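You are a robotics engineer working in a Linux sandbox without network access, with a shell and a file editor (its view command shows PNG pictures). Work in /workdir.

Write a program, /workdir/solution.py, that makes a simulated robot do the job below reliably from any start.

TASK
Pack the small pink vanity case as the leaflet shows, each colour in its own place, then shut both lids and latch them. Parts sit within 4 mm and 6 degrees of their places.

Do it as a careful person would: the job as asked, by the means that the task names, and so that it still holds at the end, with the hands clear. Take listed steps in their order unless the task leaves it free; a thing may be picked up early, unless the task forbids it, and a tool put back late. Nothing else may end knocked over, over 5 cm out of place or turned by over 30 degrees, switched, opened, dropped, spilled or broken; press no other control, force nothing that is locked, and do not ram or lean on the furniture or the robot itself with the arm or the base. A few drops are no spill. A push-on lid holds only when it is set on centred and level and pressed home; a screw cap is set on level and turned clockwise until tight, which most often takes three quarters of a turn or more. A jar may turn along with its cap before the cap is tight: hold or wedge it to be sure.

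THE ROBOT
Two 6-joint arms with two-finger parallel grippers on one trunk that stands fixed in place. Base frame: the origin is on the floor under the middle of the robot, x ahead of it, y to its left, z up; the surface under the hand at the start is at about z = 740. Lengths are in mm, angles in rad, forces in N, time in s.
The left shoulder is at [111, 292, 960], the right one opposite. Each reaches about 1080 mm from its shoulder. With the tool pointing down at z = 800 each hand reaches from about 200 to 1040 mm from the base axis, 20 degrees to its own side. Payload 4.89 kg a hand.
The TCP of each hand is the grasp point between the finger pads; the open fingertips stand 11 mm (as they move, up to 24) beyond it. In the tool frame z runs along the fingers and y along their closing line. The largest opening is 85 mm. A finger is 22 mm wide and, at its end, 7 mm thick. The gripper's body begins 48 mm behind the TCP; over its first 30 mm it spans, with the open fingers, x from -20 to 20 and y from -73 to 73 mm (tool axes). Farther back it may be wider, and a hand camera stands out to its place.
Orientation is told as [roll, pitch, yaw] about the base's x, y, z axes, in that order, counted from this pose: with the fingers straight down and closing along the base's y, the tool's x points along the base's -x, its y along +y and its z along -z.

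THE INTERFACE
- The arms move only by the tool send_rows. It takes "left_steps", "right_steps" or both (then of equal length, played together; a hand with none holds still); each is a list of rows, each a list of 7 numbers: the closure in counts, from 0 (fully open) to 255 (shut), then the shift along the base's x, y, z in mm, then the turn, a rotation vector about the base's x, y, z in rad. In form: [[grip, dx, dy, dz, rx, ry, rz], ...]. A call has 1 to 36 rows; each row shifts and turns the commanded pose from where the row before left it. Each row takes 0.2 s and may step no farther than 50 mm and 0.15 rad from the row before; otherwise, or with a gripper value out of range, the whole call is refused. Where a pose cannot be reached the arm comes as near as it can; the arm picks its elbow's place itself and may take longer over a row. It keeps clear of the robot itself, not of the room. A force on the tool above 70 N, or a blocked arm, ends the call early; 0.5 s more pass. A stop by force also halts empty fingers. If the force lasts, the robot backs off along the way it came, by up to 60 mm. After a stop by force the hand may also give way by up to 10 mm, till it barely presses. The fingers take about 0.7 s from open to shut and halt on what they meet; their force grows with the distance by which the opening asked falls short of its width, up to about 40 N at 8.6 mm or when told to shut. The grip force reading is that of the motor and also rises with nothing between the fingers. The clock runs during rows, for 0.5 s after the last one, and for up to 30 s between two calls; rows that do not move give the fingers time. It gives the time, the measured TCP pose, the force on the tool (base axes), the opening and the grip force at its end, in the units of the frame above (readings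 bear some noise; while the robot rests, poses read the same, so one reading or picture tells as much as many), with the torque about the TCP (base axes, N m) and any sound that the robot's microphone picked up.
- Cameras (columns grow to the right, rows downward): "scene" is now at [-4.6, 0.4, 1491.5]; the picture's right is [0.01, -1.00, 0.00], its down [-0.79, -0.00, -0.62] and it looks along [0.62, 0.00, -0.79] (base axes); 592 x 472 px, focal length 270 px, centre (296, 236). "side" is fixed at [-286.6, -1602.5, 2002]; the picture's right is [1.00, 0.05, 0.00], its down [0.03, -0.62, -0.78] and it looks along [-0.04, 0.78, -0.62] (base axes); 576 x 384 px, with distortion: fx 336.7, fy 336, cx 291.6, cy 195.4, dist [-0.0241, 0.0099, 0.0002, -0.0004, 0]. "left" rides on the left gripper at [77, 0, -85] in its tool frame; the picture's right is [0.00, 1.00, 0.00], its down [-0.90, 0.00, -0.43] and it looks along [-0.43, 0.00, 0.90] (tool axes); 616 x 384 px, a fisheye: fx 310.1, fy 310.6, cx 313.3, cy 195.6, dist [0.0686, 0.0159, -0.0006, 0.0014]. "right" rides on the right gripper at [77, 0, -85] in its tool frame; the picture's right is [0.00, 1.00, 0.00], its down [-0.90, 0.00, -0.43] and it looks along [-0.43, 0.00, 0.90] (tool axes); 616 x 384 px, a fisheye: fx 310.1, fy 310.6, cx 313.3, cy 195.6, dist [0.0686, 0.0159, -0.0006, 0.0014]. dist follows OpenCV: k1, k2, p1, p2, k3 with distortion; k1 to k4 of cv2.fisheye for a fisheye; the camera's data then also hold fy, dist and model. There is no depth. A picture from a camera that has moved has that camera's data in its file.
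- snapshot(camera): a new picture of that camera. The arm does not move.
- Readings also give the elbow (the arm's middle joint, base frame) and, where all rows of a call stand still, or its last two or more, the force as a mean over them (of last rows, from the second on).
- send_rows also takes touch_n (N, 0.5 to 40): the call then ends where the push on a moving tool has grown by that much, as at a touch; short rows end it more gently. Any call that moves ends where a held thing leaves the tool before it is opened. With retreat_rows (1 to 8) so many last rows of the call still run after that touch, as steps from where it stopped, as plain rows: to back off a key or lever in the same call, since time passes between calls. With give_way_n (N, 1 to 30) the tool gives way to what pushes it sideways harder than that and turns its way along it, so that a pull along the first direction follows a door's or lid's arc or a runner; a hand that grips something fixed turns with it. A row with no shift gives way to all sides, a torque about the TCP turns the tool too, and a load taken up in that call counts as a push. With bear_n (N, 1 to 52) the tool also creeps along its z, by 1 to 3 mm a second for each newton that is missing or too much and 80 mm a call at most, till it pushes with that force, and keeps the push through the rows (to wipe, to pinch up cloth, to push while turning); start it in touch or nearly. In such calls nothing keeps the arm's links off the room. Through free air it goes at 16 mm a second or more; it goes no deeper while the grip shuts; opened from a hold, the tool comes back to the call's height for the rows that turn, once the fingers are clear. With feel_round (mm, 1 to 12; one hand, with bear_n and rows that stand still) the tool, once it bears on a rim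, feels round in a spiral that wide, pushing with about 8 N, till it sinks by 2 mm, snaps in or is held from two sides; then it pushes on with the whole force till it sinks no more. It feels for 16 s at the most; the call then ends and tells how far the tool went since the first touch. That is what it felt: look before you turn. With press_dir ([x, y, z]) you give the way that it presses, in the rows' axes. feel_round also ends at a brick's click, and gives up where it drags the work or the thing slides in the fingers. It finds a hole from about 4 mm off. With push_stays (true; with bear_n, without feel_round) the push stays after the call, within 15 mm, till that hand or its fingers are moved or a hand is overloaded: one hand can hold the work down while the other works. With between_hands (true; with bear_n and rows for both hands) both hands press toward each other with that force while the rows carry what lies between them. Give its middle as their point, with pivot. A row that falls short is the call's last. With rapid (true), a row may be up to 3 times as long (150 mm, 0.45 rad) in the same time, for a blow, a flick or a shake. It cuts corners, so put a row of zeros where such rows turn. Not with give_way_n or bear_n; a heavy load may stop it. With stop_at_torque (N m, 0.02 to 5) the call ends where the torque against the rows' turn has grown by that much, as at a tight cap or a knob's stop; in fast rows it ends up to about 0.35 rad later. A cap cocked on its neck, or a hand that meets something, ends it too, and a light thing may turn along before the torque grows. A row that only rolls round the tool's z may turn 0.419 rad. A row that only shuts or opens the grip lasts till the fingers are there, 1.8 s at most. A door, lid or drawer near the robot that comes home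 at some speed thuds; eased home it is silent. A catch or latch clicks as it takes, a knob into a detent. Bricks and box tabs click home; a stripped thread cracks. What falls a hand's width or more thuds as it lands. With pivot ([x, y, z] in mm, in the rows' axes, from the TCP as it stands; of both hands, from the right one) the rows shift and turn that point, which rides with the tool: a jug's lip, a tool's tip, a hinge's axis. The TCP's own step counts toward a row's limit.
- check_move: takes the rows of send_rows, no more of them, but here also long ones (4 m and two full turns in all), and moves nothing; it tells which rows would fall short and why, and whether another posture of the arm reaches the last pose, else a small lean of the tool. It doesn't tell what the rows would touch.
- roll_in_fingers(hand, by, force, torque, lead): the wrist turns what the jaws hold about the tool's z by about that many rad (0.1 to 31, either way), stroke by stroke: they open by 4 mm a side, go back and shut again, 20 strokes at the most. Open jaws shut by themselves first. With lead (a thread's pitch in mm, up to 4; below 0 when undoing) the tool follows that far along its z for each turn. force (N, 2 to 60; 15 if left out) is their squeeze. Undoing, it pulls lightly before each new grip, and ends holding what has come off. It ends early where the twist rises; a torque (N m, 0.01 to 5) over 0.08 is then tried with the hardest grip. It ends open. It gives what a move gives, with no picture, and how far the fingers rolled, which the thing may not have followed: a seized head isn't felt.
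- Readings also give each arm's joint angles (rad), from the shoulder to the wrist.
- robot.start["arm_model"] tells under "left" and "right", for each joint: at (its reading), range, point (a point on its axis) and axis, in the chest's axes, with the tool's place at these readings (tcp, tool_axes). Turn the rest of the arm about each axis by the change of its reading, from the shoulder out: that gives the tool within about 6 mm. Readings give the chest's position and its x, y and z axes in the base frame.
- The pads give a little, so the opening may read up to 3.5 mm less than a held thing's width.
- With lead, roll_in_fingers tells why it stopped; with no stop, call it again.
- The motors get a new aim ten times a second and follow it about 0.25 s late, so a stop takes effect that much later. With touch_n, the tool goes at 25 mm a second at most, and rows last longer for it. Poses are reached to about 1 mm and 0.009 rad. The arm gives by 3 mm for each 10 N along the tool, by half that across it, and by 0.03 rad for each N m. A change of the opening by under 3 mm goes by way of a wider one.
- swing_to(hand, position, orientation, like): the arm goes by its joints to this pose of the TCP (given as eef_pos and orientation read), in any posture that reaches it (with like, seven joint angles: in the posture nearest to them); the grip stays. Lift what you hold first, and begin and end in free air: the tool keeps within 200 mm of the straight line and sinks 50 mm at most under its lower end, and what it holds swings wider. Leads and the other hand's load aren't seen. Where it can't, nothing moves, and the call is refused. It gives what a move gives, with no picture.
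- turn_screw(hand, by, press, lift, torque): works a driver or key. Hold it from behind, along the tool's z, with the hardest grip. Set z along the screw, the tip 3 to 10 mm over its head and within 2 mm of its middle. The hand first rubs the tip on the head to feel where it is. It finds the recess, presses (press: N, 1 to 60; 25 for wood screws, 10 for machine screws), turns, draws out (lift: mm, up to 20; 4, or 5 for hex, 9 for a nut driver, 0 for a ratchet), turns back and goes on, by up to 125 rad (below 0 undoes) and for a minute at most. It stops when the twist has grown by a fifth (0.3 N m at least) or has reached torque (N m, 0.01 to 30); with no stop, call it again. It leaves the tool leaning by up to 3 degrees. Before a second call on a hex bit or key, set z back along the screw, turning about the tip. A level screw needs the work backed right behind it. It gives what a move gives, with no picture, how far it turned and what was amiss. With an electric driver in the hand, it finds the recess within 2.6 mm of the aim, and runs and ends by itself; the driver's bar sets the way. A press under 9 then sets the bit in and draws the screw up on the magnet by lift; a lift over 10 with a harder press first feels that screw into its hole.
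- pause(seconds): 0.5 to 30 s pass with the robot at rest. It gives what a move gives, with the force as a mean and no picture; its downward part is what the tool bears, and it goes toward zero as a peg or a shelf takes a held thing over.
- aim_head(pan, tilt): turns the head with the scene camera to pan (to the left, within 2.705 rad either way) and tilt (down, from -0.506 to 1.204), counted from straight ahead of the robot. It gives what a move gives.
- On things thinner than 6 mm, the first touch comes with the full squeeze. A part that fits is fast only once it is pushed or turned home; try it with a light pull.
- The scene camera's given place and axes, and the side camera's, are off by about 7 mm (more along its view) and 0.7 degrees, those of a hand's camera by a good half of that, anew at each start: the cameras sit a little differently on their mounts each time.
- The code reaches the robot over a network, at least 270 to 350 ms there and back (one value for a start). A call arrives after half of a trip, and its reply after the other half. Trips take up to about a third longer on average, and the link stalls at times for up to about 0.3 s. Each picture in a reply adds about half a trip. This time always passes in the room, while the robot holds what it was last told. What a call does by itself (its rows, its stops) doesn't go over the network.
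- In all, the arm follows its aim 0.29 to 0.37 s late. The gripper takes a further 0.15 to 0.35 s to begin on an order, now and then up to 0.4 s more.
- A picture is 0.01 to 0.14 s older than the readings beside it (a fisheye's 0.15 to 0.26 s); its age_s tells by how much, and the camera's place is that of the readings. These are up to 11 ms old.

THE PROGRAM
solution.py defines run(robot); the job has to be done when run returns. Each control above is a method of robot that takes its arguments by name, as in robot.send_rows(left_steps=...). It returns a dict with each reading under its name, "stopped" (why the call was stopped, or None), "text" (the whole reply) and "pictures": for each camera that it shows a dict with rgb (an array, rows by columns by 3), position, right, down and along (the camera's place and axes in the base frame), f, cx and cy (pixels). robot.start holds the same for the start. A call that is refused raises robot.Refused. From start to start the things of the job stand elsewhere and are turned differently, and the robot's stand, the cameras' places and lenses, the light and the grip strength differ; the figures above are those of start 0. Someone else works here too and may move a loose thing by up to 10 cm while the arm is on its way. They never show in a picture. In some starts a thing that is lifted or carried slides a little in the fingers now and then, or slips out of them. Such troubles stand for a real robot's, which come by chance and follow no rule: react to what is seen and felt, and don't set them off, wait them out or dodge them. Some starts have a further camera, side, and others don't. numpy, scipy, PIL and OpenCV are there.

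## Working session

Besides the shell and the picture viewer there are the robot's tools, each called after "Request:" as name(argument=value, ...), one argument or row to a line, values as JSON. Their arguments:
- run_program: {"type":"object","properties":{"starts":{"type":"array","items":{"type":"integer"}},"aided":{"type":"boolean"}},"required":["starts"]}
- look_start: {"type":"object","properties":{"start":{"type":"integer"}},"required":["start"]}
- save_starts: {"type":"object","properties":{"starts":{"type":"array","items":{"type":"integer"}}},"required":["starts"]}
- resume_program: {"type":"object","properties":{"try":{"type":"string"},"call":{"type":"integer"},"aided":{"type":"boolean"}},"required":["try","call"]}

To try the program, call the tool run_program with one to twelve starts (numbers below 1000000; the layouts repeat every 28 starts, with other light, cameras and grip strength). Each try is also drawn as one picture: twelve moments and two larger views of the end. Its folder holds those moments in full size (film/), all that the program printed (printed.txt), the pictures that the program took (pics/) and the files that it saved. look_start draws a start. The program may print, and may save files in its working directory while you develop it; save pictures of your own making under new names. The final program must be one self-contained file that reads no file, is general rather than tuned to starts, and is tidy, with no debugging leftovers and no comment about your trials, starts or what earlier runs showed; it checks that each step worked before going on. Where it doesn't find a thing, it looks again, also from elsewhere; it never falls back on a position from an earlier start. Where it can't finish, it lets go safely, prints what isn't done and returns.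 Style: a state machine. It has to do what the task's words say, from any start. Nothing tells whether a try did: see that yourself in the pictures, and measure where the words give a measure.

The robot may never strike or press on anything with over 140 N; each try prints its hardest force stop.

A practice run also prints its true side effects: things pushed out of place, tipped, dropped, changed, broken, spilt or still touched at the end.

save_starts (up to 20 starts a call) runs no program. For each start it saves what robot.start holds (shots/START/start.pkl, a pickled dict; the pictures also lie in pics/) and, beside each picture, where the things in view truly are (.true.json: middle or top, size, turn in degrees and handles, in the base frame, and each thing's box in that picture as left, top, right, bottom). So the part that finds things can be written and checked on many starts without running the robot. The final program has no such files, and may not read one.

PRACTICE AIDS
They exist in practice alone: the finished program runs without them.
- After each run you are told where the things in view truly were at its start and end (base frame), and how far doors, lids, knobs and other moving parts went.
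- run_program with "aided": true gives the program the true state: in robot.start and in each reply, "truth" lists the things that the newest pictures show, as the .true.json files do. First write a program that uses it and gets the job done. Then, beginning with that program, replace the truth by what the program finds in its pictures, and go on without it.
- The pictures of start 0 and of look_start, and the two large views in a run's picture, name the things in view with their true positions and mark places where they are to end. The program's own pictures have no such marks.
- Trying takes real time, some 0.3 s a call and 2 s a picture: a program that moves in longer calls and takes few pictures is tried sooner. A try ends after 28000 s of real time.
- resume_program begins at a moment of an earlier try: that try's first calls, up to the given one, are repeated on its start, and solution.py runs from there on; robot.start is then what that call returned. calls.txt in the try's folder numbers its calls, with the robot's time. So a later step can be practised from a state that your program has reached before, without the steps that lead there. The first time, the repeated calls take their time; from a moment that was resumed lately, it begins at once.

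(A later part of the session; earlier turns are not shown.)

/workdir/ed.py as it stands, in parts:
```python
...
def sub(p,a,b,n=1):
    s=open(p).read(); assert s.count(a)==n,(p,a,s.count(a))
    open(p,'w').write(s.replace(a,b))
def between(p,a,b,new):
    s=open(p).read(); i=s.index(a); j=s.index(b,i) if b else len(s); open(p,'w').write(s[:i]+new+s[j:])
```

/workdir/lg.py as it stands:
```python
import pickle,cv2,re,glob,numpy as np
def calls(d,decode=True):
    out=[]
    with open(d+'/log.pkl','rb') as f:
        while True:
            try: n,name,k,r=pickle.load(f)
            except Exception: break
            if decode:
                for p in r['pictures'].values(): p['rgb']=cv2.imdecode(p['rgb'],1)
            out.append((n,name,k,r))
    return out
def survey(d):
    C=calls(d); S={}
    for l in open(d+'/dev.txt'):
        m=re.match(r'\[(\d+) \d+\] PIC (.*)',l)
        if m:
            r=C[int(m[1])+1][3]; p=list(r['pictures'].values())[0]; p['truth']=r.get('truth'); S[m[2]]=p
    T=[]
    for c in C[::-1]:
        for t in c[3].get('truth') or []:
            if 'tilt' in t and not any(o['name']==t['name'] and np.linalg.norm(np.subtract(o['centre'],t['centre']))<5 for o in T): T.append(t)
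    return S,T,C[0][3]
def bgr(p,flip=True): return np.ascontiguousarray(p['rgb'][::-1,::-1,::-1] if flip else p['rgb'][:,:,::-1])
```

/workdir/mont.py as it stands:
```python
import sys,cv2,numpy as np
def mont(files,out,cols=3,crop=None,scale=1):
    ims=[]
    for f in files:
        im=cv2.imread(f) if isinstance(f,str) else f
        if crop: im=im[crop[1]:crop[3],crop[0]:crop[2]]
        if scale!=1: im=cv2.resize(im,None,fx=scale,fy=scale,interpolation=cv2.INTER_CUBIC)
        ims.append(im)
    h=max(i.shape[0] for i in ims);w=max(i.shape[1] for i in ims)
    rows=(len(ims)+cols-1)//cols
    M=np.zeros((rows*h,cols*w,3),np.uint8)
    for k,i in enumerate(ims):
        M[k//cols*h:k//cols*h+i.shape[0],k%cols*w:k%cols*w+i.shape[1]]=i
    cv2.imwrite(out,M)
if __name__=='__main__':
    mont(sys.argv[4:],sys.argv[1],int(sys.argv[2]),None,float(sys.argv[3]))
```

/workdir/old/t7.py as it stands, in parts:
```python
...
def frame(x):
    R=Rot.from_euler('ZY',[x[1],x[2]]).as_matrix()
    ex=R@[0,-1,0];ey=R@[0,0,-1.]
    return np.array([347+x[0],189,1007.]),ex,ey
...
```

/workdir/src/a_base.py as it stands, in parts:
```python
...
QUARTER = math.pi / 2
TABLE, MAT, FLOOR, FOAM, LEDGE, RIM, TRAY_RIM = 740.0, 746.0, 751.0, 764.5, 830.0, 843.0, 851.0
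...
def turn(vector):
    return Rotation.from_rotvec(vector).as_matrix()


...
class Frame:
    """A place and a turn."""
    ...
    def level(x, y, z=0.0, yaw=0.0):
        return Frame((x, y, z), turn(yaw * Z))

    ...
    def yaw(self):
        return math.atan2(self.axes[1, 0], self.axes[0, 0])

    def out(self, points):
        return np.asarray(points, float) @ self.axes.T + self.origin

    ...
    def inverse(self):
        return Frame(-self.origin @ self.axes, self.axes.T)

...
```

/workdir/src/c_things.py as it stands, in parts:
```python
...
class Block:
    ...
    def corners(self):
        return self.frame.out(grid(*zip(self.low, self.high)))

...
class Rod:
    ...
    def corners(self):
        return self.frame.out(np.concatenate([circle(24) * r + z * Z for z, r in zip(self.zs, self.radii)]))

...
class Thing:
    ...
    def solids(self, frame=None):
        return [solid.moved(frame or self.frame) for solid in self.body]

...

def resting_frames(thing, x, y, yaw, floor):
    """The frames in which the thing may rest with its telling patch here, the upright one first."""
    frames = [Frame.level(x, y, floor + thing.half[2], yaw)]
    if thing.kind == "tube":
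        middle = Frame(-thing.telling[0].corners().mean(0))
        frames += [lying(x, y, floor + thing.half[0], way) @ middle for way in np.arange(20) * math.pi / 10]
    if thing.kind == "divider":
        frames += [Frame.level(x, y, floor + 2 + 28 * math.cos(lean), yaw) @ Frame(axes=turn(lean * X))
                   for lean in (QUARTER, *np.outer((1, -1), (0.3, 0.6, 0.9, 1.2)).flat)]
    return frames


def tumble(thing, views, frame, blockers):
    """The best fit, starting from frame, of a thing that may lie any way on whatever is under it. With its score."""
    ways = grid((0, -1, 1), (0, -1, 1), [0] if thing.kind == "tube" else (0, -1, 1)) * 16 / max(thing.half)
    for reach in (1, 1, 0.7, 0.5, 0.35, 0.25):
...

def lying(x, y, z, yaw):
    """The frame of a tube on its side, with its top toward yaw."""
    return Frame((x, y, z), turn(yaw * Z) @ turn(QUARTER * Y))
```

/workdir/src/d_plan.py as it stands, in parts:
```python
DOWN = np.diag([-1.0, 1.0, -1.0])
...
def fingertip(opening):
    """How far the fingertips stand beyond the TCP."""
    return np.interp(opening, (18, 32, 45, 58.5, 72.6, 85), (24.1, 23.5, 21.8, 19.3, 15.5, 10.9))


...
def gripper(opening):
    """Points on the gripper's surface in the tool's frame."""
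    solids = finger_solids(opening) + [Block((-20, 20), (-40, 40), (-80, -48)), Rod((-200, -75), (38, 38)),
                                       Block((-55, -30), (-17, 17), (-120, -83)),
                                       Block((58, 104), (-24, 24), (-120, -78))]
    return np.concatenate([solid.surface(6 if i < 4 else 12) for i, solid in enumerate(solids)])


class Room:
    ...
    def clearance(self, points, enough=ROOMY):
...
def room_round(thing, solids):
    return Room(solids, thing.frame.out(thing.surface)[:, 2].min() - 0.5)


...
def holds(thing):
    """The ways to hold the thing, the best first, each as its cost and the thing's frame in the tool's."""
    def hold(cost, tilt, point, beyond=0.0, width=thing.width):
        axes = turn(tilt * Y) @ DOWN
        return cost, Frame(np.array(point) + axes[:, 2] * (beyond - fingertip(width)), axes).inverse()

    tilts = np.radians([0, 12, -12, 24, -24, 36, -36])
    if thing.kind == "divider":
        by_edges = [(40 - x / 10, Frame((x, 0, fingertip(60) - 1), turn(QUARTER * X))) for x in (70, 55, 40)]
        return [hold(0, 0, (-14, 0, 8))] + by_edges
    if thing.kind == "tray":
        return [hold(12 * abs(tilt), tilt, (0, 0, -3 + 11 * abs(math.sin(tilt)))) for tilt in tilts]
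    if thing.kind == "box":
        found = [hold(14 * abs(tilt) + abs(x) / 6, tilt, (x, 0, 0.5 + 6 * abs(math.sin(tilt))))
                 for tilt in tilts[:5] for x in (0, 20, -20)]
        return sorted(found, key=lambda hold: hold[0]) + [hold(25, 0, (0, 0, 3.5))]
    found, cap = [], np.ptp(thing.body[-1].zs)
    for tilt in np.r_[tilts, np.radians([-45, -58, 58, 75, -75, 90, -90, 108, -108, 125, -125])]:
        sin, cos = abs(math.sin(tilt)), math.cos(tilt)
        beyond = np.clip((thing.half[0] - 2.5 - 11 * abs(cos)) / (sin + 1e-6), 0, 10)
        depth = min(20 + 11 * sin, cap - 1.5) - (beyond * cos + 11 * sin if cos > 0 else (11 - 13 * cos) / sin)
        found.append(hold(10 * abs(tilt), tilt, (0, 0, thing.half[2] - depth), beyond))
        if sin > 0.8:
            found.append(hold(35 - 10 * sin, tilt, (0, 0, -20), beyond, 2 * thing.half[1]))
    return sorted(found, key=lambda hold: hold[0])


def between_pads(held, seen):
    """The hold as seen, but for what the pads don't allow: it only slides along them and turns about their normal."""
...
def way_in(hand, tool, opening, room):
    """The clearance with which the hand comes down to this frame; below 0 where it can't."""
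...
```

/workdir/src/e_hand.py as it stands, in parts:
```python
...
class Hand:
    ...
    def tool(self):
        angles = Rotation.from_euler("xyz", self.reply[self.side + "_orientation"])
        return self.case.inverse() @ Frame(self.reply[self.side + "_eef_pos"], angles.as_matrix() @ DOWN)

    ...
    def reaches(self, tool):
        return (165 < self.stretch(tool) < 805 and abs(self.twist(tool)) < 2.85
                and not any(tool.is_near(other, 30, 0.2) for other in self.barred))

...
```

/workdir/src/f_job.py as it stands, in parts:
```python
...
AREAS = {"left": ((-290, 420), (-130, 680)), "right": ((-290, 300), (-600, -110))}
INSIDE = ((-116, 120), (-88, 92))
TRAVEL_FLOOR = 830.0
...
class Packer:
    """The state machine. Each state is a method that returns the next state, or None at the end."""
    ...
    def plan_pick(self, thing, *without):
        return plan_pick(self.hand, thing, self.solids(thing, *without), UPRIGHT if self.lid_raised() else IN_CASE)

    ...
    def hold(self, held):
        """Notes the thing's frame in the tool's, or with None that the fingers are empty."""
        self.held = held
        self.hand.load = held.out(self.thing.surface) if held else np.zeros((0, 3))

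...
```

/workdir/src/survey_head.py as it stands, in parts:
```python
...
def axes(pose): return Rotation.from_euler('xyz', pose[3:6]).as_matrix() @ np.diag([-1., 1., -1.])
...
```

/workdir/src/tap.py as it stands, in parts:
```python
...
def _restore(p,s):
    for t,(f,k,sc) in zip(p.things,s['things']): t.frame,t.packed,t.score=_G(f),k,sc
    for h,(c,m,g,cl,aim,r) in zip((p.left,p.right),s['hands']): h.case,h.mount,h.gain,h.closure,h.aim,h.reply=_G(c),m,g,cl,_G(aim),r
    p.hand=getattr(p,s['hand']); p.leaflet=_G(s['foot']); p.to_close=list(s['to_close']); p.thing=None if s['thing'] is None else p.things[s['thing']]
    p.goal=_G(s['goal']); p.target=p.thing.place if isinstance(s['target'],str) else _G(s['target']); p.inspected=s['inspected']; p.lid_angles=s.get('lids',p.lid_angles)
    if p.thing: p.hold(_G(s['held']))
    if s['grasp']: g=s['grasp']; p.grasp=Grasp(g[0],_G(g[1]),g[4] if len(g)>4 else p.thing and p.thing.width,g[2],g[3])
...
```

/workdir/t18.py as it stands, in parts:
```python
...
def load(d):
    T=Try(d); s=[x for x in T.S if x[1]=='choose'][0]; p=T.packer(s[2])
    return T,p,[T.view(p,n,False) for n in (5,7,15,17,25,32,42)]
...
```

```bash
cd /workdir && cat src/e_hand.py src/b_calib.py src/tap.py; cat mk.sh
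```

```text
CAMERA_TILT = math.atan2(0.4318, 0.902)
CAMERA = Frame((77, 0, -85), turn(-CAMERA_TILT * Y) @ turn(QUARTER * Z))


def camera_at(x, y, z, slant, yaw):
    """The tool's frame that puts its camera there, looking toward yaw at this slant from straight down."""
    tool = tool_at((x, y, z), CAMERA_TILT - slant, yaw)
    return tool.shifted(-tool.axes @ CAMERA.origin)


class Hand:
    """One arm with its gripper and camera. The frames that it takes and gives are in the case's frame."""

    def __init__(self, robot, side):
        self.robot, self.side, self.outward = robot, side, 1 if side == "left" else -1
        self.case, self.mount, self.gain = Frame(), np.zeros(6), None
        self.reply, self.closure, self.load = robot.start, 0, np.zeros((0, 3))
        self.aim, self.barred = self.tool, []

    @property
    def tool(self):
        angles = Rotation.from_euler("xyz", self.reply[self.side + "_orientation"])
        return self.case.inverse() @ Frame(self.reply[self.side + "_eef_pos"], angles.as_matrix() @ DOWN)

    @property
    def opening(self):
        return self.reply[self.side + "_opening"]

    @property
    def force(self):
        return self.reply[self.side + "_ft_force"] @ self.case.axes

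    def set_case(self, case):
        self.aim, self.case = case.inverse() @ self.case @ self.aim, case

    def wrist(self, tool):
        """The arm's heading, and the wrist's three joints from the hand back, in the base frame."""
        tool = self.case @ tool
        middle = tool.out(-242 * Z)
        x, y = middle[:2] - (60, 420 * self.outward)
        heading = math.atan2(y, x) + self.outward * math.asin(134 / max(math.hypot(x, y), 135))
        left = np.array([-math.sin(heading), math.cos(heading), 0])
        behind = middle - 100 * unit(np.cross(tool.axes[:, 2], left))
        return heading, np.array([middle, behind, behind + 134 * self.outward * left])

    def twist(self, tool):
        """How far the last joint is from the middle of its range."""
        return wrap(Frame(axes=(self.case @ tool).axes @ DOWN).yaw - self.wrist(tool)[0])

    def stretch(self, tool):
        return np.linalg.norm(self.wrist(tool)[1][2] - (60, 420 * self.outward, 960))

    def reaches(self, tool):
        return (165 < self.stretch(tool) < 805 and abs(self.twist(tool)) < 2.85
                and not any(tool.is_near(other, 30, 0.2) for other in self.barred))

    def elbow_room(self, tool, room):
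        return room.clearance(self.case.into(self.wrist(tool)[1]), 70 + ROOMY) - 70

    def awkwardness(self, tool):
        return 0.5 * abs(self.twist(tool)) + max(0, 230 - self.stretch(tool)) / 5

    def track(self, path, step, ease=((), ()), begin=None):
        """Frames in the base frame along the path from the present aim, about a step apart."""
        def pose(tool):
            roll, pitch, _ = Rotation.from_matrix((self.case @ tool).axes @ DOWN).as_euler("xyz")
            return [*self.case.out(tool.origin), roll, pitch, self.wrist(tool)[0] + self.twist(tool)]

        poses = np.array([pose(tool) for tool in (begin or self.aim, *path)])
        legs = np.linalg.norm(np.diff(poses, axis=0).reshape(-1, 2, 3), axis=2) / (step, min(step / 100, 0.125))
        marks = np.cumsum([0, *legs.max(1) + 1e-6])
        parts = [*ease[0], *[1] * max(0, math.ceil(marks[-1] - sum(ease[0] + ease[1]))), *ease[1]]
        along = np.cumsum([0, *parts]) / sum(parts) * marks[-1]
        return [Frame(p[:3], Rotation.from_euler("xyz", p[3:]).as_matrix() @ DOWN)
                for p in np.stack([np.interp(along, marks, column) for column in poses.T], 1)]

    def steps(self, frames):
        """The rows that lead from each of these frames to the next. The robot counts shifts in tenths of a mm."""
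        return [[self.closure, *(b.origin.round(1) - a.origin.round(1)).tolist(), *rotation_between(a, b).tolist()]
                for a, b in zip(frames, frames[1:])]

    def send(self, rows, **options):
        """Plays the rows. Tells whether they were cut short."""
        for first in range(0, len(rows), 36):
            self.reply = self.robot.send_rows(**{self.side + "_steps": rows[first:first + 36]}, **options)
            if self.reply["stopped"] or "out of reach" in self.reply["text"]:
                dev("REACH" if not self.reply["stopped"] else None, self.tool.origin, self.stretch(self.tool))
                break
        else:
            if self.tool.is_near(self.aim, 15, 0.1):
                return False
            dev("MISS", self.tool.origin - self.aim.origin)
        self.aim = self.tool
        return True

    def move(self, *path, step=45.0, touch=None):
        """Goes along the path by so many mm a row, till a touch of so many N. Tells whether it was stopped."""
        rows = self.steps(self.track(path, step, ((0.5,), (0.6, 0.3, 0.1)) if step > 5 else ((), ())))
        self.aim = path[-1]
        return self.send(rows, **({"touch_n": touch} if touch else {}))

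    def can_go(self, *path):
        """Whether the arm can follow this path. If not, the path's end is barred."""
        rows = {self.side + "_steps": self.steps(self.track(path, 25))}
        if "fall short" not in self.robot.check_move(**rows)["text"]:
            return True
        dev("BARRED", path[-1].origin, self.stretch(path[-1]))
        self.barred.append(path[-1])
        return False

    def lifted(self, tool, height):
        """That frame, raised till neither the gripper nor its load is below this height."""
        return tool.shifted(Z * max(0, height - tool.out(np.r_[gripper(40), self.load])[:, 2].min()))

    def travel(self, goal, room):
        """Goes to the goal over whatever lies between, as low as is safe. Tells whether it failed to get there."""
        points = np.r_[gripper(85)[::3], self.load]

        def clearance(tool):
            return min(room.clearance(tool.out(points), 25), self.elbow_room(tool, room) + 25 - ROOMY,
                       self.stretch(tool) - 150)

        for heights in ((0, 920, 960, 1000, 1040, 1080, 1120), (1060, 1120)):
            start = self.lifted(self.aim, room.floor + 8)
            needed = min(clearance(start), clearance(goal), 22) - 3
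            for height in heights:
                path = [tool.shifted(Z * max(0, height - tool.origin[2])) for tool in (start, goal)] + [goal]
                if all(clearance(self.case.inverse() @ tool) >= needed for tool in self.track(path, 20, begin=start)):
                    break
            if not self.move(*path):
                return False
            if len(self.load):
                break
        return True

    def trim(self, goal, point):
        """Corrects the aim till this point of the tool's frame stands where goal has it."""
        for _ in range(2):
            miss = goal.out(point) - self.tool.out(point)
            if np.linalg.norm(miss[:2]) < 0.6 or self.move(self.aim.shifted(0.7 * miss), step=0.6):
                break

    def ease_off(self):
        """Steps aside from whatever pushes the tool sideways."""
        for _ in range(3):
            push = self.force * (1, 1, 0)
            if np.linalg.norm(push) < 2.5 or self.move(self.aim.shifted(0.15 * push + 0.3 * unit(push)), step=0.6):
                break
            dev("eased", push)

    def holds(self, width):
        """Whether the fingers squeeze something of that width."""
        if self.reply[self.side + "_finger_force"] < 10:
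            self.grip()
        return max(1.0, width - 4.5) < self.opening < width + 3

    def grip(self, opening=0.0, wait=True):
        self.closure = int(np.clip(round(3 * (85 - opening)), 0, 255))
        return wait and self.send([[self.closure] + [0.0] * 6])

    def picture(self):
        return self.robot.snapshot(camera=self.side)["pictures"][self.side]

    def fingers(self):
        return [solid.moved(self.tool) for solid in finger_solids(self.opening)]

    def look(self, lenient=True):
        return ColourView(self.picture(), self.mount, self.case, self.gain, self.fingers(), lenient)



def find_case(view):
    """The case's rough frame from the head camera: a bright rim round a dark inside, between dark lids."""
    xs, ys = span(-100, 100, 20), span(-70, 70, 20)
    dark = np.r_[grid(xs[3:], ys, [RIM]), grid(xs, (-130, 130), [RIM + 33])]
    bright = np.r_[grid((-122, 122), ys, [RIM]), grid(xs, (-95, 95), [RIM])]
    front = grid([-125], ys[1:-1], (785, 800, 815))
    shade = np.clip(cv2.GaussianBlur(view.grey, (0, 0), 0.7) / np.percentile(view.grey, 85), 0, 0.8)
    pink = np.clip((view.rgb[..., 0] - view.rgb[..., 1]) / (view.grey + 20), 0, 0.25)

    def score(spots):
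        lit, unlit, face = (view.sample(image, spread(points, spots)).mean(1)
                            for image, points in ((shade, bright), (shade, dark), (pink, front)))
        return np.nan_to_num(lit - 1.5 * unlit + 2 * face, nan=-9)

    spots = grid(span(300, 800, 8), span(-350, 300, 8), [0])
    spots = spots[score(spots).argmax()] + grid(span(-15, 15, 3), span(-15, 15, 3), span(-0.3, 0.3, 0.03))
    scores = score(spots)
    x, y, yaw = spots[scores.argmax()]
    dev("case", x, y, yaw, scores.max())
    return Frame.level(x, y, 0, yaw) if scores.max() > 0.3 else None


def find_leaflet(views, case):
    """The middle of the foot of the leaflet behind the case, from its four pink drawings of the shut case."""
    drawings = np.array([(0, 150, 58), (0, 25, 57), (0, -126, 53), (0, -151, 143)])
    inner = np.r_[grid([0], (-15, 15), (-12, 0, 12)), grid([0], [0], (-26, 26))]
    outer = np.r_[grid([0], (-36, 36), (-12, 0, 12)), grid([0], [0], (-39, 39))]
    points = (drawings[:, None] + np.r_[inner, outer]).reshape(-1, 3) @ turn(LEAFLET_LEAN * Y).T + TABLE * Z
    pinks = [cv2.GaussianBlur(view.rgb @ np.float32([0.5, -1, 0.5]) / (view.grey + 40), (0, 0), 2) for view in views]

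    def score(spots):
        places = case.out(spread(points, spots))
        seen = np.array([view.sample(pink, places) for view, pink in zip(views, pinks)])
        pink = (np.nansum(seen, 0) / (np.isfinite(seen).sum(0) + 0.3)).reshape(len(spots), len(drawings), 2, -1)
        return np.sqrt(np.maximum(pink.mean(3) @ (1, -1), 0)).mean(1) ** 2

    spots = grid(span(140, 340, 10), span(-250, 250, 12), span(-0.36, 0.36, 0.09))
    spots = spots[score(spots).argmax()] + grid(span(-12, 12, 2), span(-12, 12, 2), span(-0.1, 0.1, 0.02))
    scores = score(spots)
    x, y, yaw = spots[scores.argmax()]
    dev("leaflet", x, y, yaw, scores.max())
    return Frame.level(x, y, TABLE, yaw) if scores.max() > 0.02 else None


def foam_marks():
    """Points on the rims of the foam's holes and along its slots, their normals, and which are slots."""
    ring = circle(24)
    slots = grid(SLOTS, span(-70, 70, 5), [FOAM])
    points = np.concatenate([(x, y, FOAM) + r * ring for x, y, r in HOLES] + [slots])
    normals = np.concatenate([ring] * len(HOLES) + [np.tile(X, (len(slots), 1))])
    return points, normals, np.arange(len(points)) >= len(points) - len(slots)


def peaks(response, offsets):
    """For each row, the offset of its highest inner value, and that value (0 at the row's ends)."""
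    response = np.nan_to_num(response, nan=-1e3)
    rows, best = np.arange(len(response)), response.argmax(1)
    inner = np.clip(best, 1, len(offsets) - 2)
    a, b, c = (response[rows, inner + k] for k in (-1, 0, 1))
    part = np.clip(0.5 * (a - c) / (a - 2 * b + c - 1e-9), -1, 1)
    return offsets[inner] + part * (offsets[1] - offsets[0]), np.where((best == inner) & (a + c > -500), b, 0)


def foam_offset(view, case):
    """The shift and turn that lay the foam's marks onto this one picture."""
    points, normals, slot = foam_marks()
    grey = cv2.GaussianBlur(np.log(view.grey + 8), (0, 0), 0.8)

    def best(spots):
        outer, inner = (view.sample(grey, case.out(spread(points + normals * d, spots)))
                        for d in (2.2, -1.5 * ~slot[:, None]))
        return spots[np.nan_to_num(np.clip(outer - inner, -0.15, 0.2)).sum(1).argmax()]

    spot = best(grid(span(-45, 45, 2.5), span(-45, 45, 2.5), [0]))
    for reach in (0.1, 0.025):
        spot = best(spot + grid(span(-3, 3, 1), span(-3, 3, 1), np.linspace(-reach, reach, 9)))
    return case @ Frame.level(spot[0], spot[1], 0, spot[2])


def foam_edges(view, case, reach):
    """Where the picture shows the foam's marks: their numbers, pixels and normals in the picture."""
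    points, normals, slot = foam_marks()
    offsets = span(-reach, reach, 0.25)
    grey = cv2.GaussianBlur(np.log(view.grey + 8), (0, 0), 0.6)

    def profile(shift):
        return view.sample(grey, case.out(points[:, None] + normals[:, None] * (offsets + shift)[:, None]))

    step, groove = profile(0.7) - profile(-0.7), (profile(2.4) + profile(-2.4)) / 2 - profile(0)
    found, strength = peaks(np.where(slot[:, None], groove, step), offsets)
    points = points + normals * found[:, None]
    uv = view.project(case.out(points))
    along = unit(view.project(case.out(points + np.cross(normals, Z))) - uv)
    seen = np.flatnonzero(strength > 0.04)
    return seen, uv[seen], along[seen, ::-1] * (1, -1)


def calibrate(views, case):
    """Fits the case's frame and the camera's mount to one hand's pictures of the foam."""
    points = foam_marks()[0]
    x = expected = np.r_[case.origin, case.yaw, np.zeros(6)]
    doubt = np.array([50, 50, 0.05, 1, 1.5, 1.5, 1.5, 2e-3, 2e-3, 2e-3])

    def misses(x):
        marks = Frame.level(*x[:4]).out(points)
        return [((view.correct(x[4:]).project(marks[seen]) - uv) * normal).sum(1)
                for view, (seen, uv, normal) in zip(views, edges)]

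    for reach in (3.5, 2.5, 1.75):
        case = Frame.level(*x[:4])
        edges = [foam_edges(view.correct(x[4:]), case if reach < 3 else foam_offset(view, case), reach)
                 for view in views]
        x, sd = solve(lambda x: np.concatenate(misses(x)), x, expected, doubt, 0.3, 2)
    agreeing = [int((abs(miss) < 0.8).sum()) for miss in misses(x)]
    dev("calib", x[:3], x[3] * 1000, x[4:] * [1, 1, 1, 1e3, 1e3, 1e3], agreeing, sd[3] * 1e3)
    return (Frame.level(x[0], x[1], 0, x[3]), x[4:]) if min(agreeing) > 120 else None



# ---- development logging (not part of the final program) ----
import pickle as _pk, time as _tm, traceback as _tb
_LOG = None
_TN={'green box':'wispy','lemon box':'hoop','lilac box':'brow','white box':'cotton'}
def _err(t,hand,f):
    if f is None: return 'NONE'
    o='at %s'%np.array2string(f.origin,precision=1,suppress_small=True)
    key=_TN.get(t.name) or [w for w in('lip','nail','tint','tray','divider') if w in t.name][0]
    c=[x for x in _LOG.truth or [] if key in x['name']]
    if not c: return o
    C=np.round(hand.case.origin/50-[.66,.1,0])*50+[33,5,0]
    tr=min(c,key=lambda x:np.linalg.norm(x['centre']-C-f.origin))
    tilt=np.degrees(np.arccos(np.clip(f.axes[2,2],-1,1)))
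    dy=0 if t.kind=='tube' else wrap(np.degrees(f.yaw)-tr['yaw']-(90 if t.kind=='box' else 0),180)
    return o+' ERR %s tilt %.1f/%d dyaw %.1f'%(np.array2string(f.origin+C-tr['centre'],precision=1,suppress_small=True),tilt,tr['tilt'],dy)
_F=lambda f: None if f is None else (f.origin,f.axes)
_G=lambda f: None if f is None else Frame(*f)
def _state(p):
    ix=lambda t: None if t is None else p.things.index(t)
    return dict(things=[(_F(t.frame),t.packed,t.score) for t in p.things],hands=[(_F(h.case),h.mount,h.gain,h.closure,_F(h.aim),{k:v for k,v in h.reply.items() if k not in('pictures','truth')}) for h in(p.left,p.right)],
        hand=p.hand.side,foot=_F(p.leaflet),to_close=list(p.to_close),thing=ix(p.thing),held=_F(p.held),goal=_F(p.goal),target='place' if p.thing and p.target is p.thing.place else _F(p.target),inspected=p.inspected,lids=dict(p.lid_angles),
        grasp=p.grasp and (p.grasp.cost,_F(p.grasp.tool),p.grasp.opening,p.grasp.away,p.grasp.width))
def _restore(p,s):
    for t,(f,k,sc) in zip(p.things,s['things']): t.frame,t.packed,t.score=_G(f),k,sc
    for h,(c,m,g,cl,aim,r) in zip((p.left,p.right),s['hands']): h.case,h.mount,h.gain,h.closure,h.aim,h.reply=_G(c),m,g,cl,_G(aim),r
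    p.hand=getattr(p,s['hand']); p.leaflet=_G(s['foot']); p.to_close=list(s['to_close']); p.thing=None if s['thing'] is None else p.things[s['thing']]
    p.goal=_G(s['goal']); p.target=p.thing.place if isinstance(s['target'],str) else _G(s['target']); p.inspected=s['inspected']; p.lid_angles=s.get('lids',p.lid_angles)
    if p.thing: p.hold(_G(s['held']))
    if s['grasp']: g=s['grasp']; p.grasp=Grasp(g[0],_G(g[1]),g[4] if len(g)>4 else p.thing and p.thing.width,g[2],g[3])
def dev(*a):
    if not _LOG or a[0] is None: return
    if a[0]=='==':
        import sys; _pk.dump((_LOG.n,a[1],_state(sys._getframe(1).f_locals['self'])),_LOG.st); _LOG.st.flush()
    if len(a)>3 and isinstance(a[1],Thing): a=(a[0],a[1].name,_err(*a[1:4]))+a[4:]
    _LOG.note(' '.join(np.array2string(x, precision=2 if abs(x).max()<5 else 1, suppress_small=True, max_line_width=200) if isinstance(x, np.ndarray) else ('%.2f' % x if isinstance(x, (float,np.floating)) else str(x)) for x in a))
class _Tap:
    def __init__(s, robot):
        s.r = robot; s.start = robot.start; s.Refused = robot.Refused; s.f = open('log.pkl', 'wb'); s.txt = open('dev.txt', 'w'); s.st = open('states.pkl','wb'); s.n = 0; s.lastpic = -5; s.t = 0; s.truth = robot.start.get('truth'); s.cpu = _tm.process_time()
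        s.put('start', {}, robot.start)
    def note(s, t):
        s.txt.write('[%d %.0f] %s\n' % (s.n, s.t, t)); s.txt.flush()
    def put(s, name, k, r):
        r2 = dict(r); r2['pictures'] = {c: dict(p, rgb=cv2.imencode('.png', p['rgb'])[1]) for c, p in (r.get('pictures') or {}).items()}
        _pk.dump((s.n, name, k, r2), s.f); s.f.flush(); s.t = r.get('t', s.t)
        if r.get('truth') and r['pictures']:
            s.truth = r['truth'] + (s.truth if s.lastpic == s.n - 1 else []); s.lastpic = s.n
    def __getattr__(s, name):
        def call(**k):
            c = _tm.process_time() - s.cpu
            if c > 2: s.note('cpu %.1f' % c)
            r = getattr(s.r, name)(**k); s.n += 1; s.put(name, k, r)
            if r.get('stopped'): s.note('STOP ' + str(r['stopped'])[:110])
            for l in r.get('text', '').split('\n'):
                if l.startswith('heard'): s.note(l)
            s.cpu = _tm.process_time()
            return r
        return call
_run = run
def run(robot):
    global _LOG
    _LOG = _Tap(robot)
    try: _run(_LOG)
    except Exception:
        dev(_tb.format_exc()); raise
cd /workdir; cat src/[a-r]_*.py src/tap.py > solution.py; python -c "import ast;ast.parse(open('solution.py').read())"; wc -l solution.py
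```

```bash
cd /workdir && cat t24.py; echo ------; cat t25.py; echo -----; cat st.py; echo ----; cat ed.py; diff old/src_v6/c_things.py src/c_things.py
```

```text
import re
from st import *
cases=[('1',231),('2',499),('2',786),('2',1085),('2',1108),('3',152),('3',420),('3',2263),('4',136),('4',520),('4',800),('2',132)]
out=[]
for st,n in cases:
    d='runs/034_start'+st
    if not out or out[-1][0]!=d: T=Try(d)
    s=[x for x in T.S if x[1]=='search' and x[0]<n][-1]
    names=[t.name for t in packing_list()]
    gone=[re.search('GAVEUP (.*)',l)[1] for l in open(d+'/dev.txt') if 'GAVEUP' in l and int(l[1:].split()[0])<=s[0]]
    class R:
        class Refused(Exception): pass
        start=T.C[0][3]
    p=Packer(R()); p.things=[t for t in p.things if t.name not in gone]; _restore(p,s[2]); p.thing.frame=None
    ns=[c[0] for c in T.C[:n+1] if c[1]=='snapshot'][-3:]
    if n==1108: continue
    pics=[(T.pic(k),next(c[3] for c in T.C[k::-1] if 'left_opening' in c[3])) for k in ns]
    truth=sum((T.C[k][3].get('truth') or [] for k in ns),[])
    out.append((d,n,s[2],gone,pics,truth,T.C[0][3]))
pickle.dump(out,open('strays.pkl','wb'))
------
from st import *
ims=[]; res=[]
for d,n,s,gone,pics,truth,start in pickle.load(open('strays.pkl','rb')):
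    class R:
        class Refused(Exception): pass
    R.start=start
    p=Packer(R()); p.things=[t for t in p.things if t.name not in gone]; _restore(p,s); t=p.thing; t.frame=None; h=p.left
    views=[]
    for pic,rep in pics:
        h.reply=rep; views.append(ColourView(pic,h.mount,h.case,h.gain,h.fingers(),True))
    NOTE.truth=truth; t0=time.time()
    taken=[solid for other in p.things if other.packed and other.kind!='tray' for solid in other.solids()]
    fits=[locate(t,views,INSIDE,p.blockers(t),taken,fl) for fl in ((LEDGE+2,LEDGE+25) if t.kind=='box' else (FOAM,FOAM+25))]
    sc,f=max(fits,key=lambda x:x[0]); t.frame=f
    print(d[-6:],n,t.name,np.array([x[0] for x in fits]),ERR(t,h,f),'%.0fs'%(time.time()-t0),flush=True)
    res.append(None if f is None else (f.origin,f.axes))
    im=draw(views[2],[(t,f)],2); u=views[2].project(f.origin if f else np.array([0,0,800.]))*2; u=np.array([1232,768])-u
    x0,y0=int(np.clip(u[0]-150,0,932)),int(np.clip(u[1]-150,0,468)); ims.append(im[y0:y0+300,x0:x0+300])
pickle.dump(res,open('strayfits.pkl','wb'))
ims+=[ims[0]*0]*(-len(ims)%4)
cv2.imwrite('v/a.png',np.vstack([np.hstack(ims[i:i+4]) for i in range(0,len(ims),4)]))
-----
"""loads states of a try into the present source"""
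import glob,sys,pickle,time,numpy as np
from lg import *
from mont import mont
np.set_printoptions(precision=2,suppress=True,linewidth=200)
for f in sorted(glob.glob('/workdir/src/[a-r]_*.py'))+['/workdir/src/tap.py']: exec(compile(open(f).read(),f,'exec'))
class Note:
    truth=None; n=0; lines=[]; verbose=False
    def note(s,t):
        s.lines.append(t)
        if s.verbose: print('    ',t)
_LOG=NOTE=Note(); ERR=_err
class Stop(Exception): pass
class Try:
    def __init__(s,d):
        s.C=calls(d,False); s.S=[]
        with open(d+'/states.pkl','rb') as f:
            while True:
                try: s.S.append(pickle.load(f))
                except Exception: break
    def pic(s,n):
        p=list(s.C[n][3]['pictures'].values())[0]; return dict(p,rgb=cv2.imdecode(p['rgb'],1))
    def packer(s,state):
        class R:
            class Refused(Exception): pass
            start=s.C[0][3]
        p=Packer(R()); _restore(p,state); return p
    def view(s,p,n,lenient=True):
        """ColourView of picture call n"""
        h=getattr(p,s.C[n][2]['camera']); keep=h.reply
        h.reply=next(c[3] for c in s.C[n::-1] if h.side+'_opening' in c[3])
        v=ColourView(s.pic(n),h.mount,h.case,h.gain,h.fingers(),lenient); h.reply=keep
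        NOTE.truth=(s.C[n][3].get('truth') or [])+((s.C[n-1][3].get('truth') or []) if s.C[n-1][3]['pictures'] else [])
        return v
def draw(v,pairs,scale=1):
    im=cv2.resize(v.rgb[:,:,::-1].astype(np.uint8),None,fx=scale,fy=scale,interpolation=cv2.INTER_CUBIC)
    for t,f in pairs:
        if f is None: continue
        for u in v.project(f.out(t.outline(v,f)[0])):
            if abs(u).max()<2000: cv2.circle(im,tuple(int(round(c)) for c in (u+.5)*scale-.5),0 if scale<2 else 1,(255,0,0),-1)
    return np.ascontiguousarray(im[::-1,::-1])
----
H='src/e_hand.py'; P='src/d_plan.py'; J='src/f_job.py'; T='src/c_things.py'; A='src/a_base.py'; B='src/b_calib.py'
def sub(p,a,b,n=1):
    s=open(p).read(); assert s.count(a)==n,(p,a,s.count(a))
    open(p,'w').write(s.replace(a,b))
def between(p,a,b,new):
    s=open(p).read(); i=s.index(a); j=s.index(b,i) if b else len(s); open(p,'w').write(s[:i]+new+s[j:])
371a372,384
> def tumble(thing, views, frame, blockers):
>     """The best fit, starting from frame, of a thing that may lie any way on whatever is under it. With its score."""
>     ways = grid((0, -1, 1), (0, -1, 1), [0] if thing.kind == "tube" else (0, -1, 1)) * 16 / max(thing.half)
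>     for reach in (1, 1, 0.7, 0.5, 0.35, 0.25):
>         shifts = reach * grid(*[span(-14, 14, 7)] * 3)
>         frames = [frame @ Frame(axes=turn(reach * way)) for way in ways]
>         scores = np.array([thing.match(views, frame, blockers, shifts, 1.5 + 2 * reach)[0] for frame in frames])
>         best_frame, best_shift = np.unravel_index(scores.argmax(), scores.shape)
>         frame = frames[best_frame].shifted(shifts[best_shift])
>     frame = thing.refine(views, frame, blockers, (6, 6, 6, 0.2, 0.2, 0.2))
>     return thing.match(views, frame, blockers)[0][0], frame
> 
> 
377c390
<                         if all(solid.distance(np.r_[spot[:2], solid.frame.origin[2]]) > 2 for solid in taken)][:6]
---
>                         if all(solid.distance(np.r_[spot[:2], solid.frame.origin[2]]) > 2 for solid in taken)][:most]
379c392,393
<     best, apart = (0.0, None), 12 if thing.kind == "divider" else 5
---
>     on_table, best = floor < MAT, (0.0, None)
>     most, apart = 6 if on_table else 2, 12 if thing.kind == "divider" else 5
383,388c397,405
<         if thing.kind == "tube" and frame.axes[2, 2] < 0.5:
<             reverse = settle(thing, views, [frame @ Frame(axes=turn(math.pi * Y))], blockers, 0)
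<             dev("ends", thing.name, score, reverse[0])
<             score, frame = max((score, frame), reverse, key=lambda fit: fit[0])
<         if score > best[0] and not any(solid.distance(frame.origin) < apart for solid in taken):
<             best = score, frame
---
>         starts = [frame, frame @ Frame(axes=turn(math.pi * Y))][:1 + (thing.kind == "tube" and frame.axes[2, 2] < 0.5)]
>         fits = [(score, frame)] + [settle(thing, views, [start], blockers, 0) for start in starts[1:]]
>         dev("ends" if len(fits) > 1 else None, thing.name, score, fits[-1][0])
>         if not on_table:
>             tumbled = (tumble(thing, views, start, blockers) for start in starts)
>             fits += [(0.9 * score, frame) for score, frame in tumbled]
>         for score, frame in fits:
>             if score > best[0] and not any(solid.distance(frame.origin) < apart for solid in taken):
>                 best = score, frame
```

```bash
cd /workdir && export OMP_NUM_THREADS=1 OPENBLAS_NUM_THREADS=1 && sed -i 's/^from st import \*$/from st import *\nfrom st import _restore/' t24.py t25.py && timeout 250 python t24.py && timeout 320 python t25.py
```

```text
start1 231 yellow nail lacquer [0.81 0.81] at [-14.8  58.4 790.6] ERR [-0.8  0.4  2.6] tilt 33.5/34 dyaw 0.0 6s
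start2 499 blue nail lacquer [0.91 0.82] at [-88.6 -54.  776.8] ERR [0.4 0.  1.8] tilt 92.6/93 dyaw 0.0 5s
start2 786 brown skin tint [0.66 0.61] at [-57.1 -76.  756.1] ERR [  1.9 -28.  -40.9] tilt 172.4/61 dyaw 0.0 6s
start2 1085 lilac box [0.85 0.76] at [-56.6  52.7 841.9] ERR [ 0.4 -0.3 -0.1] tilt 0.5/0 dyaw 0.5 7s
start3 152 orange lip colour [0.61 0.53] at [ 32.1  85.9 778.8] ERR [19.1 17.9 -7.2] tilt 88.6/35 dyaw 0.0 4s
start3 420 yellow nail lacquer [0.92 0.83] at [  4.4   5.1 778.3] ERR [-0.6  0.1  1.3] tilt 94.7/96 dyaw 0.0 6s
start3 2263 cream skin tint [0.85 0.75] at [-72.8  25.3 784.8] ERR [ 0.2 -0.7  1.8] tilt 88.6/89 dyaw 0.0 6s
start4 136 red lip colour [0.84 0.75] at [-75.8 -39.  777.1] ERR [-0.8  1.   1.1] tilt 90.7/90 dyaw 0.0 7s
start4 520 brown skin tint [0.65 0.71] at [-21.3  46.8 805.1] ERR [-0.3 -0.2  2.1] tilt 92.1/88 dyaw 0.0 6s
start4 800 white box [0.55 0.43] at [-74.8  75.1 828.8] ERR [-99.8 -28.9 -29.2] tilt 35.4/21 dyaw -11.2 13s
start2 132 pink lip colour [0.3  0.31] at [ 30.9 -35.1 809.3] ERR [  60.9 -158.1  -33.7] tilt 89.9/90 dyaw 0.0 13s
```

View /workdir/v/a.png

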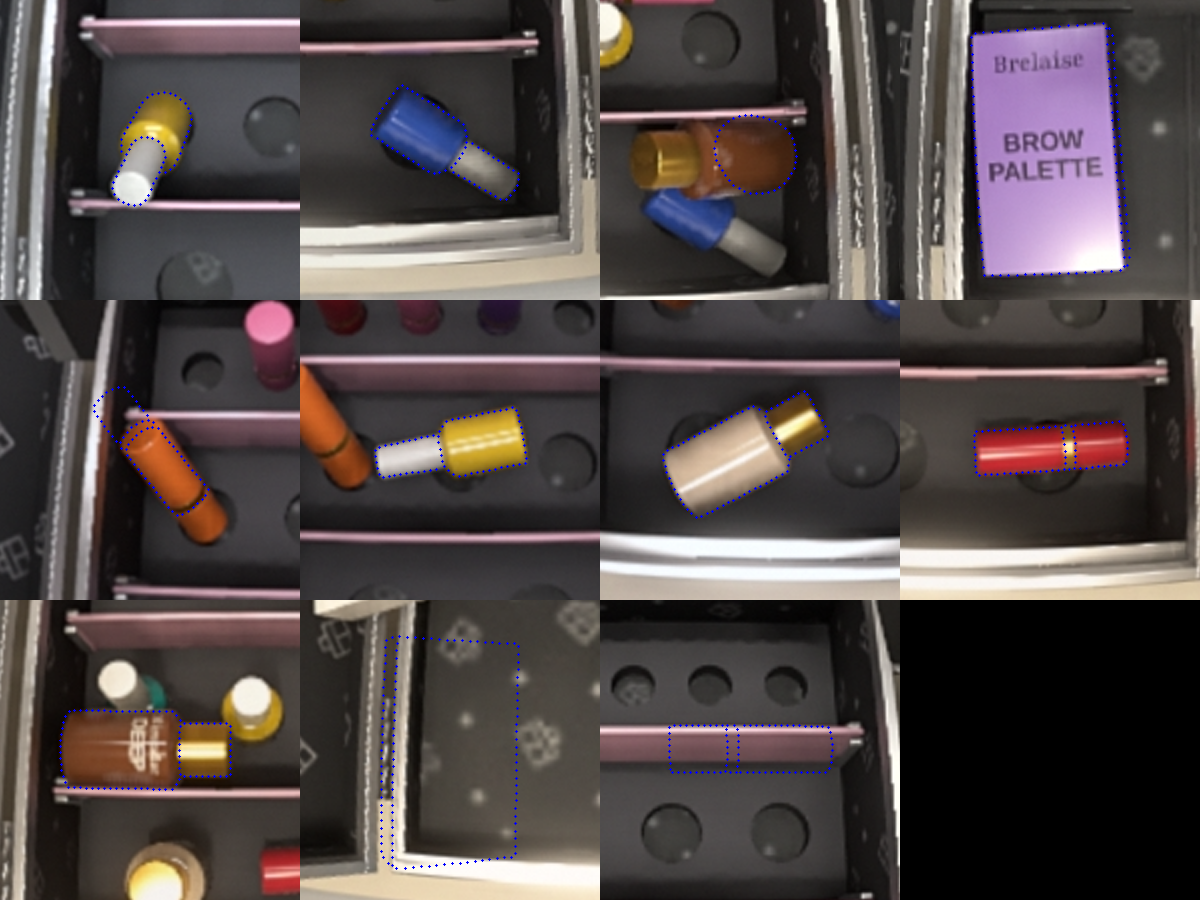

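```bash
cd /workdir && export OMP_NUM_THREADS=1 OPENBLAS_NUM_THREADS=1 && cat > tmp.py <<'EOF'
from ed import *
between(T,'def resting_frames','def tumble','''def resting_frames(thing, x, y, yaw, floor):
    """The frames in which the thing may rest with its telling patch here, the upright one first."""
    frames = [Frame.level(x, y, floor + thing.half[2], yaw)]
    if thing.kind == "tube":
        middle = thing.telling[0].corners().mean(0)
        for lean in (QUARTER,) if floor < MAT else (QUARTER, 1.05, 0.6):
            z = floor + thing.half[0] * math.sin(lean) + (thing.half[2] + middle[2]) * math.cos(lean)
            frames += [lying(x, y, z, way, lean) @ Frame(-middle) for way in np.arange(20) * math.pi / 10]
    if thing.kind == "divider":
        frames += [Frame.level(x, y, floor + 2 + 28 * math.cos(lean), yaw) @ Frame(axes=turn(lean * X))
                   for lean in (QUARTER, *np.outer((1, -1), (0.3, 0.6, 0.9, 1.2)).flat)]
    return frames


''')
between(T,'def lying(',None,'')
sub(T,'def resting_frames','''def lying(x, y, z, yaw, lean=QUARTER):
    """The frame of a tube on its side, with its top toward yaw."""
    return Frame((x, y, z), turn(yaw * Z) @ turn(lean * Y))


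def resting_frames''')
sub(J,'INSIDE = ((-116, 120), (-88, 92))','INSIDE = ((-124, 128), (-112, 116))')
EOF
PYTHONPATH=. python tmp.py && tail -5 src/c_things.py && timeout 320 python t25.py
```

```text
        if best[0] > SURE[thing.kind]:
            break
    return best


start1 231 yellow nail lacquer [0.9  0.81] at [-15.   58.5 791.5] ERR [-1.   0.5  3.5] tilt 33.8/34 dyaw 0.0 5s
start2 499 blue nail lacquer [0.91 0.82] at [-88.6 -54.  776.8] ERR [0.4 0.  1.8] tilt 92.6/93 dyaw 0.0 7s
start2 786 brown skin tint [0.68 0.61] at [-58.8 -48.5 797.2] ERR [ 0.2 -0.5  0.2] tilt 60.6/61 dyaw 0.0 6s
start2 1085 lilac box [0.85 0.76] at [-56.6  52.7 841.9] ERR [ 0.4 -0.3 -0.1] tilt 0.5/0 dyaw 0.5 8s
start3 152 orange lip colour [0.73 0.53] at [ 12.8  67.7 789.9] ERR [-0.2 -0.3  3.9] tilt 34.0/35 dyaw 0.0 6s
start3 420 yellow nail lacquer [0.92 0.83] at [  4.4   5.1 778.3] ERR [-0.6  0.1  1.3] tilt 94.7/96 dyaw 0.0 7s
start3 2263 cream skin tint [0.85 0.75] at [-72.8  25.3 784.8] ERR [ 0.2 -0.7  1.8] tilt 88.6/89 dyaw 0.0 6s
start4 136 red lip colour [0.84 0.75] at [-75.8 -39.  777.1] ERR [-0.8  1.   1.1] tilt 90.7/90 dyaw 0.0 7s
start4 520 brown skin tint [0.65 0.71] at [-21.3  46.8 805.1] ERR [-0.3 -0.2  2.1] tilt 92.1/88 dyaw 0.0 8s
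start4 800 white box [0.63 0.77] at [ 25.2 103.9 857.8] ERR [ 0.2 -0.1 -0.2] tilt 21.5/21 dyaw -0.9 14s
start2 132 pink lip colour [0.27 0.31] at [ 30.9 -35.1 809.3] ERR [  60.9 -158.1  -33.7] tilt 89.9/90 dyaw 0.0 16s
```

```bash
cd /workdir && export OMP_NUM_THREADS=1 OPENBLAS_NUM_THREADS=1 && cat > t26.py <<'EOF'
from st import *
from st import _restore
for (d,n,s,gone,pics,truth,start),f in list(zip(pickle.load(open('strays.pkl','rb')),pickle.load(open('strayfits.pkl','rb'))))[:10]:
    class R:
        class Refused(Exception): pass
    R.start=start
    p=Packer(R()); p.things=[t for t in p.things if t.name not in gone]; _restore(p,s); t=p.thing; t.frame=Frame(*f); h=p.left; p.hand=h
    t0=time.time(); NOTE.lines.clear()
    g=p.plan_pick(t); a=NOTE.lines[-1]; t1=time.time()-t0
    near=[o for o in p.things if o is not t and o.frame and o.packed and o.kind==t.kind]
    g2=g or p.plan_pick(t,*near)
    g3=g2 or p.plan_pick(t,*[o for o in p.things if o is not t and o.frame and o.packed])
    print(d[-6:],n,a,'%.1fs'%t1,'| without tubes',bool(g2),'without all',bool(g3), g and g.tool.axes[:,2], g and g.tool.axes[2,1].round(2),flush=True)
EOF
timeout 400 python t26.py
```

```text
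start1 231 plan yellow nail lacquer NONE 0.9s | without tubes False without all True None None
start2 499 plan blue nail lacquer NONE 0.3s | without tubes False without all False None None
start2 786 plan brown skin tint NONE 0.5s | without tubes False without all True None None
start2 1085 plan lilac box NONE 0.7s | without tubes False without all True None None
start3 152 plan orange lip colour NONE 0.7s | without tubes False without all False None None
start3 420 plan yellow nail lacquer 2 15.71 22.80 1.94 36 [ 0.  0. 15.] 0.5s | without tubes True without all True [ 0.01 -0.08 -1.  ] 0.0
start3 2263 plan cream skin tint NONE 0.2s | without tubes False without all False None None
start4 136 plan red lip colour NONE 0.2s | without tubes False without all False None None
start4 520 plan brown skin tint NONE 0.3s | without tubes False without all True None None
start4 800 plan white box NONE 0.0s | without tubes False without all False None None
```

```bash
cd /workdir && export OMP_NUM_THREADS=1 OPENBLAS_NUM_THREADS=1 && cat > t27.py <<'EOF'
from st import *
from st import _restore
for (d,n,s,gone,pics,truth,start),f in list(zip(pickle.load(open('strays.pkl','rb')),pickle.load(open('strayfits.pkl','rb'))))[:10]:
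    class R:
        class Refused(Exception): pass
    R.start=start
    p=Packer(R()); p.things=[t for t in p.things if t.name not in gone]; _restore(p,s); t=p.thing; t.frame=Frame(*f); h=p.left; p.hand=h
    if t.kind!='tube': continue
    room=room_round(t,p.solids(t)); res=[]
    for z in (t.half[2]-9,t.half[2]-16,-12,-22,-30):
      w=t.width if z>0 else 2*t.half[1]
      for tilt in np.radians([0,20,-20,40,-40,58,-58,75,-75,90,-90,108,-108,125,-125]):
        if z<0 and abs(math.sin(tilt))<0.8: continue
        for beyond in (3,7):
          axes=turn(tilt*Y)@DOWN
          held=Frame(np.array([0,0,z])+axes[:,2]*(beyond-fingertip(w)),axes).inverse()
          for i in range(24):
            tool=t.frame@Frame.level(0,0,0,2*math.pi*i/24)@held.inverse()
            if tool.axes[2,2]>-0.6 or not h.reaches(tool): continue
            c=room.clearance(tool.out(gripper(w+6)))
            if c>0: c=way_in(h,tool,w+6,room)
            if c>0: res.append((round(c,1),z,round(np.degrees(tilt)),beyond,round(tool.axes[2,1],2),round(tool.axes[2,2],2)))
    print(d[-6:],n,t.name,len(res),sum(r[0]>1.5 for r in res),[tuple(float(x) for x in r) for r in sorted(res)[::-1][:5]],flush=True)
EOF
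timeout 500 python t27.py
```

```text
start1 231 yellow nail lacquer 9 3 [(2.1, -12.0, 58.0, 3.0, 0.31, -0.83), (1.9, 27.0, 58.0, 3.0, 0.03, -0.91), (1.9, 27.0, -58.0, 3.0, -0.03, -0.91), (0.8, 27.0, 75.0, 3.0, 0.17, -0.73), (0.5, 27.0, 40.0, 3.0, 0.03, -0.99)]
start2 499 blue nail lacquer 0 0 []
start2 786 brown skin tint 32 9 [(1.9, 27.5, 75.0, 3.0, -0.01, -0.97), (1.9, 27.5, 58.0, 3.0, -0.01, -1.0), (1.9, 27.5, -58.0, 3.0, 0.01, -1.0), (1.7, 27.5, 40.0, 3.0, -0.01, -0.94), (1.7, 27.5, -40.0, 3.0, 0.01, -0.94)]
start3 152 orange lip colour 5 0 [(1.2, -12.0, 75.0, 3.0, -0.17, -0.73), (0.8, -12.0, 58.0, 3.0, -0.17, -0.89), (0.8, -12.0, -58.0, 3.0, 0.17, -0.89), (0.2, -12.0, 58.0, 7.0, -0.17, -0.89), (0.2, -12.0, -58.0, 7.0, 0.17, -0.89)]
start3 420 yellow nail lacquer 32 14 [(3.9, 20.0, 108.0, 3.0, -0.03, -0.97), (3.1, 20.0, -90.0, 3.0, 0.03, -1.0), (2.9, 27.0, -90.0, 3.0, 0.03, -1.0), (2.6, 27.0, 108.0, 3.0, -0.03, -0.97), (2.6, 27.0, -108.0, 3.0, 0.03, -0.97)]
start3 2263 cream skin tint 0 0 []
start4 136 red lip colour 3 0 [(1.5, -30.0, 90.0, 3.0, -0.02, -1.0), (1.1, -22.0, 90.0, 3.0, -0.02, -1.0), (0.5, -12.0, 90.0, 3.0, -0.02, -1.0)]
start4 520 brown skin tint 26 2 [(1.6, 20.5, 90.0, 3.0, 0.25, -0.97), (1.6, 20.5, -90.0, 3.0, -0.25, -0.97), (1.4, 20.5, 90.0, 3.0, 0.49, -0.87), (1.4, 20.5, -90.0, 3.0, -0.49, -0.87), (1.2, 20.5, 108.0, 7.0, -0.01, -0.96)]
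```

```bash
cd /workdir && export OMP_NUM_THREADS=1 OPENBLAS_NUM_THREADS=1 && cat > tmp.py <<'EOF'
from ed import *
sub(P,'''            found.append(hold(35 - 10 * sin, tilt, (0, 0, -20), beyond, 2 * thing.half[1]))
''','''            found.append(hold(35 - 10 * sin, tilt, (0, 0, -20), beyond, 2 * thing.half[1]))
            # With the very fingertips, for a tube that lies between walls.
            found += [hold(45 - 10 * sin, tilt, (0, 0, z), 2.5, 2 * thing.half[1] if z < 0 else thing.width)
                      for z in (28, -14, -28)]
''')
EOF
PYTHONPATH=. python tmp.py && timeout 400 python t26.py
```

```text
start1 231 plan yellow nail lacquer 1 36.52 23.11 1.76 26 [ 0.  0. 15.] 2.1s | without tubes True without all True [-0.4   0.08 -0.91] 0.03
start2 499 plan blue nail lacquer NONE 0.6s | without tubes False without all False None None
start2 786 plan brown skin tint 1 36.52 23.38 1.72 44 [ 0.  0. 15.] 1.3s | without tubes True without all True [-0.   -0.05 -1.  ] 0.0
start2 1085 plan lilac box NONE 0.7s | without tubes False without all True None None
start3 152 plan orange lip colour 1 36.52 34.58 2.50 27.20 [ 0.  0. 15.] 1.8s | without tubes True without all True [ 0.16  0.43 -0.89] -0.17
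start3 420 plan yellow nail lacquer 2 15.71 22.80 1.94 36 [ 0.  0. 15.] 1.4s | without tubes True without all True [ 0.01 -0.08 -1.  ] 0.0
start3 2263 plan cream skin tint NONE 0.5s | without tubes False without all True None None
start4 136 plan red lip colour NONE 0.5s | without tubes False without all False None None
start4 520 plan brown skin tint NONE 0.6s | without tubes False without all True None None
start4 800 plan white box NONE 0.0s | without tubes False without all False None None
```

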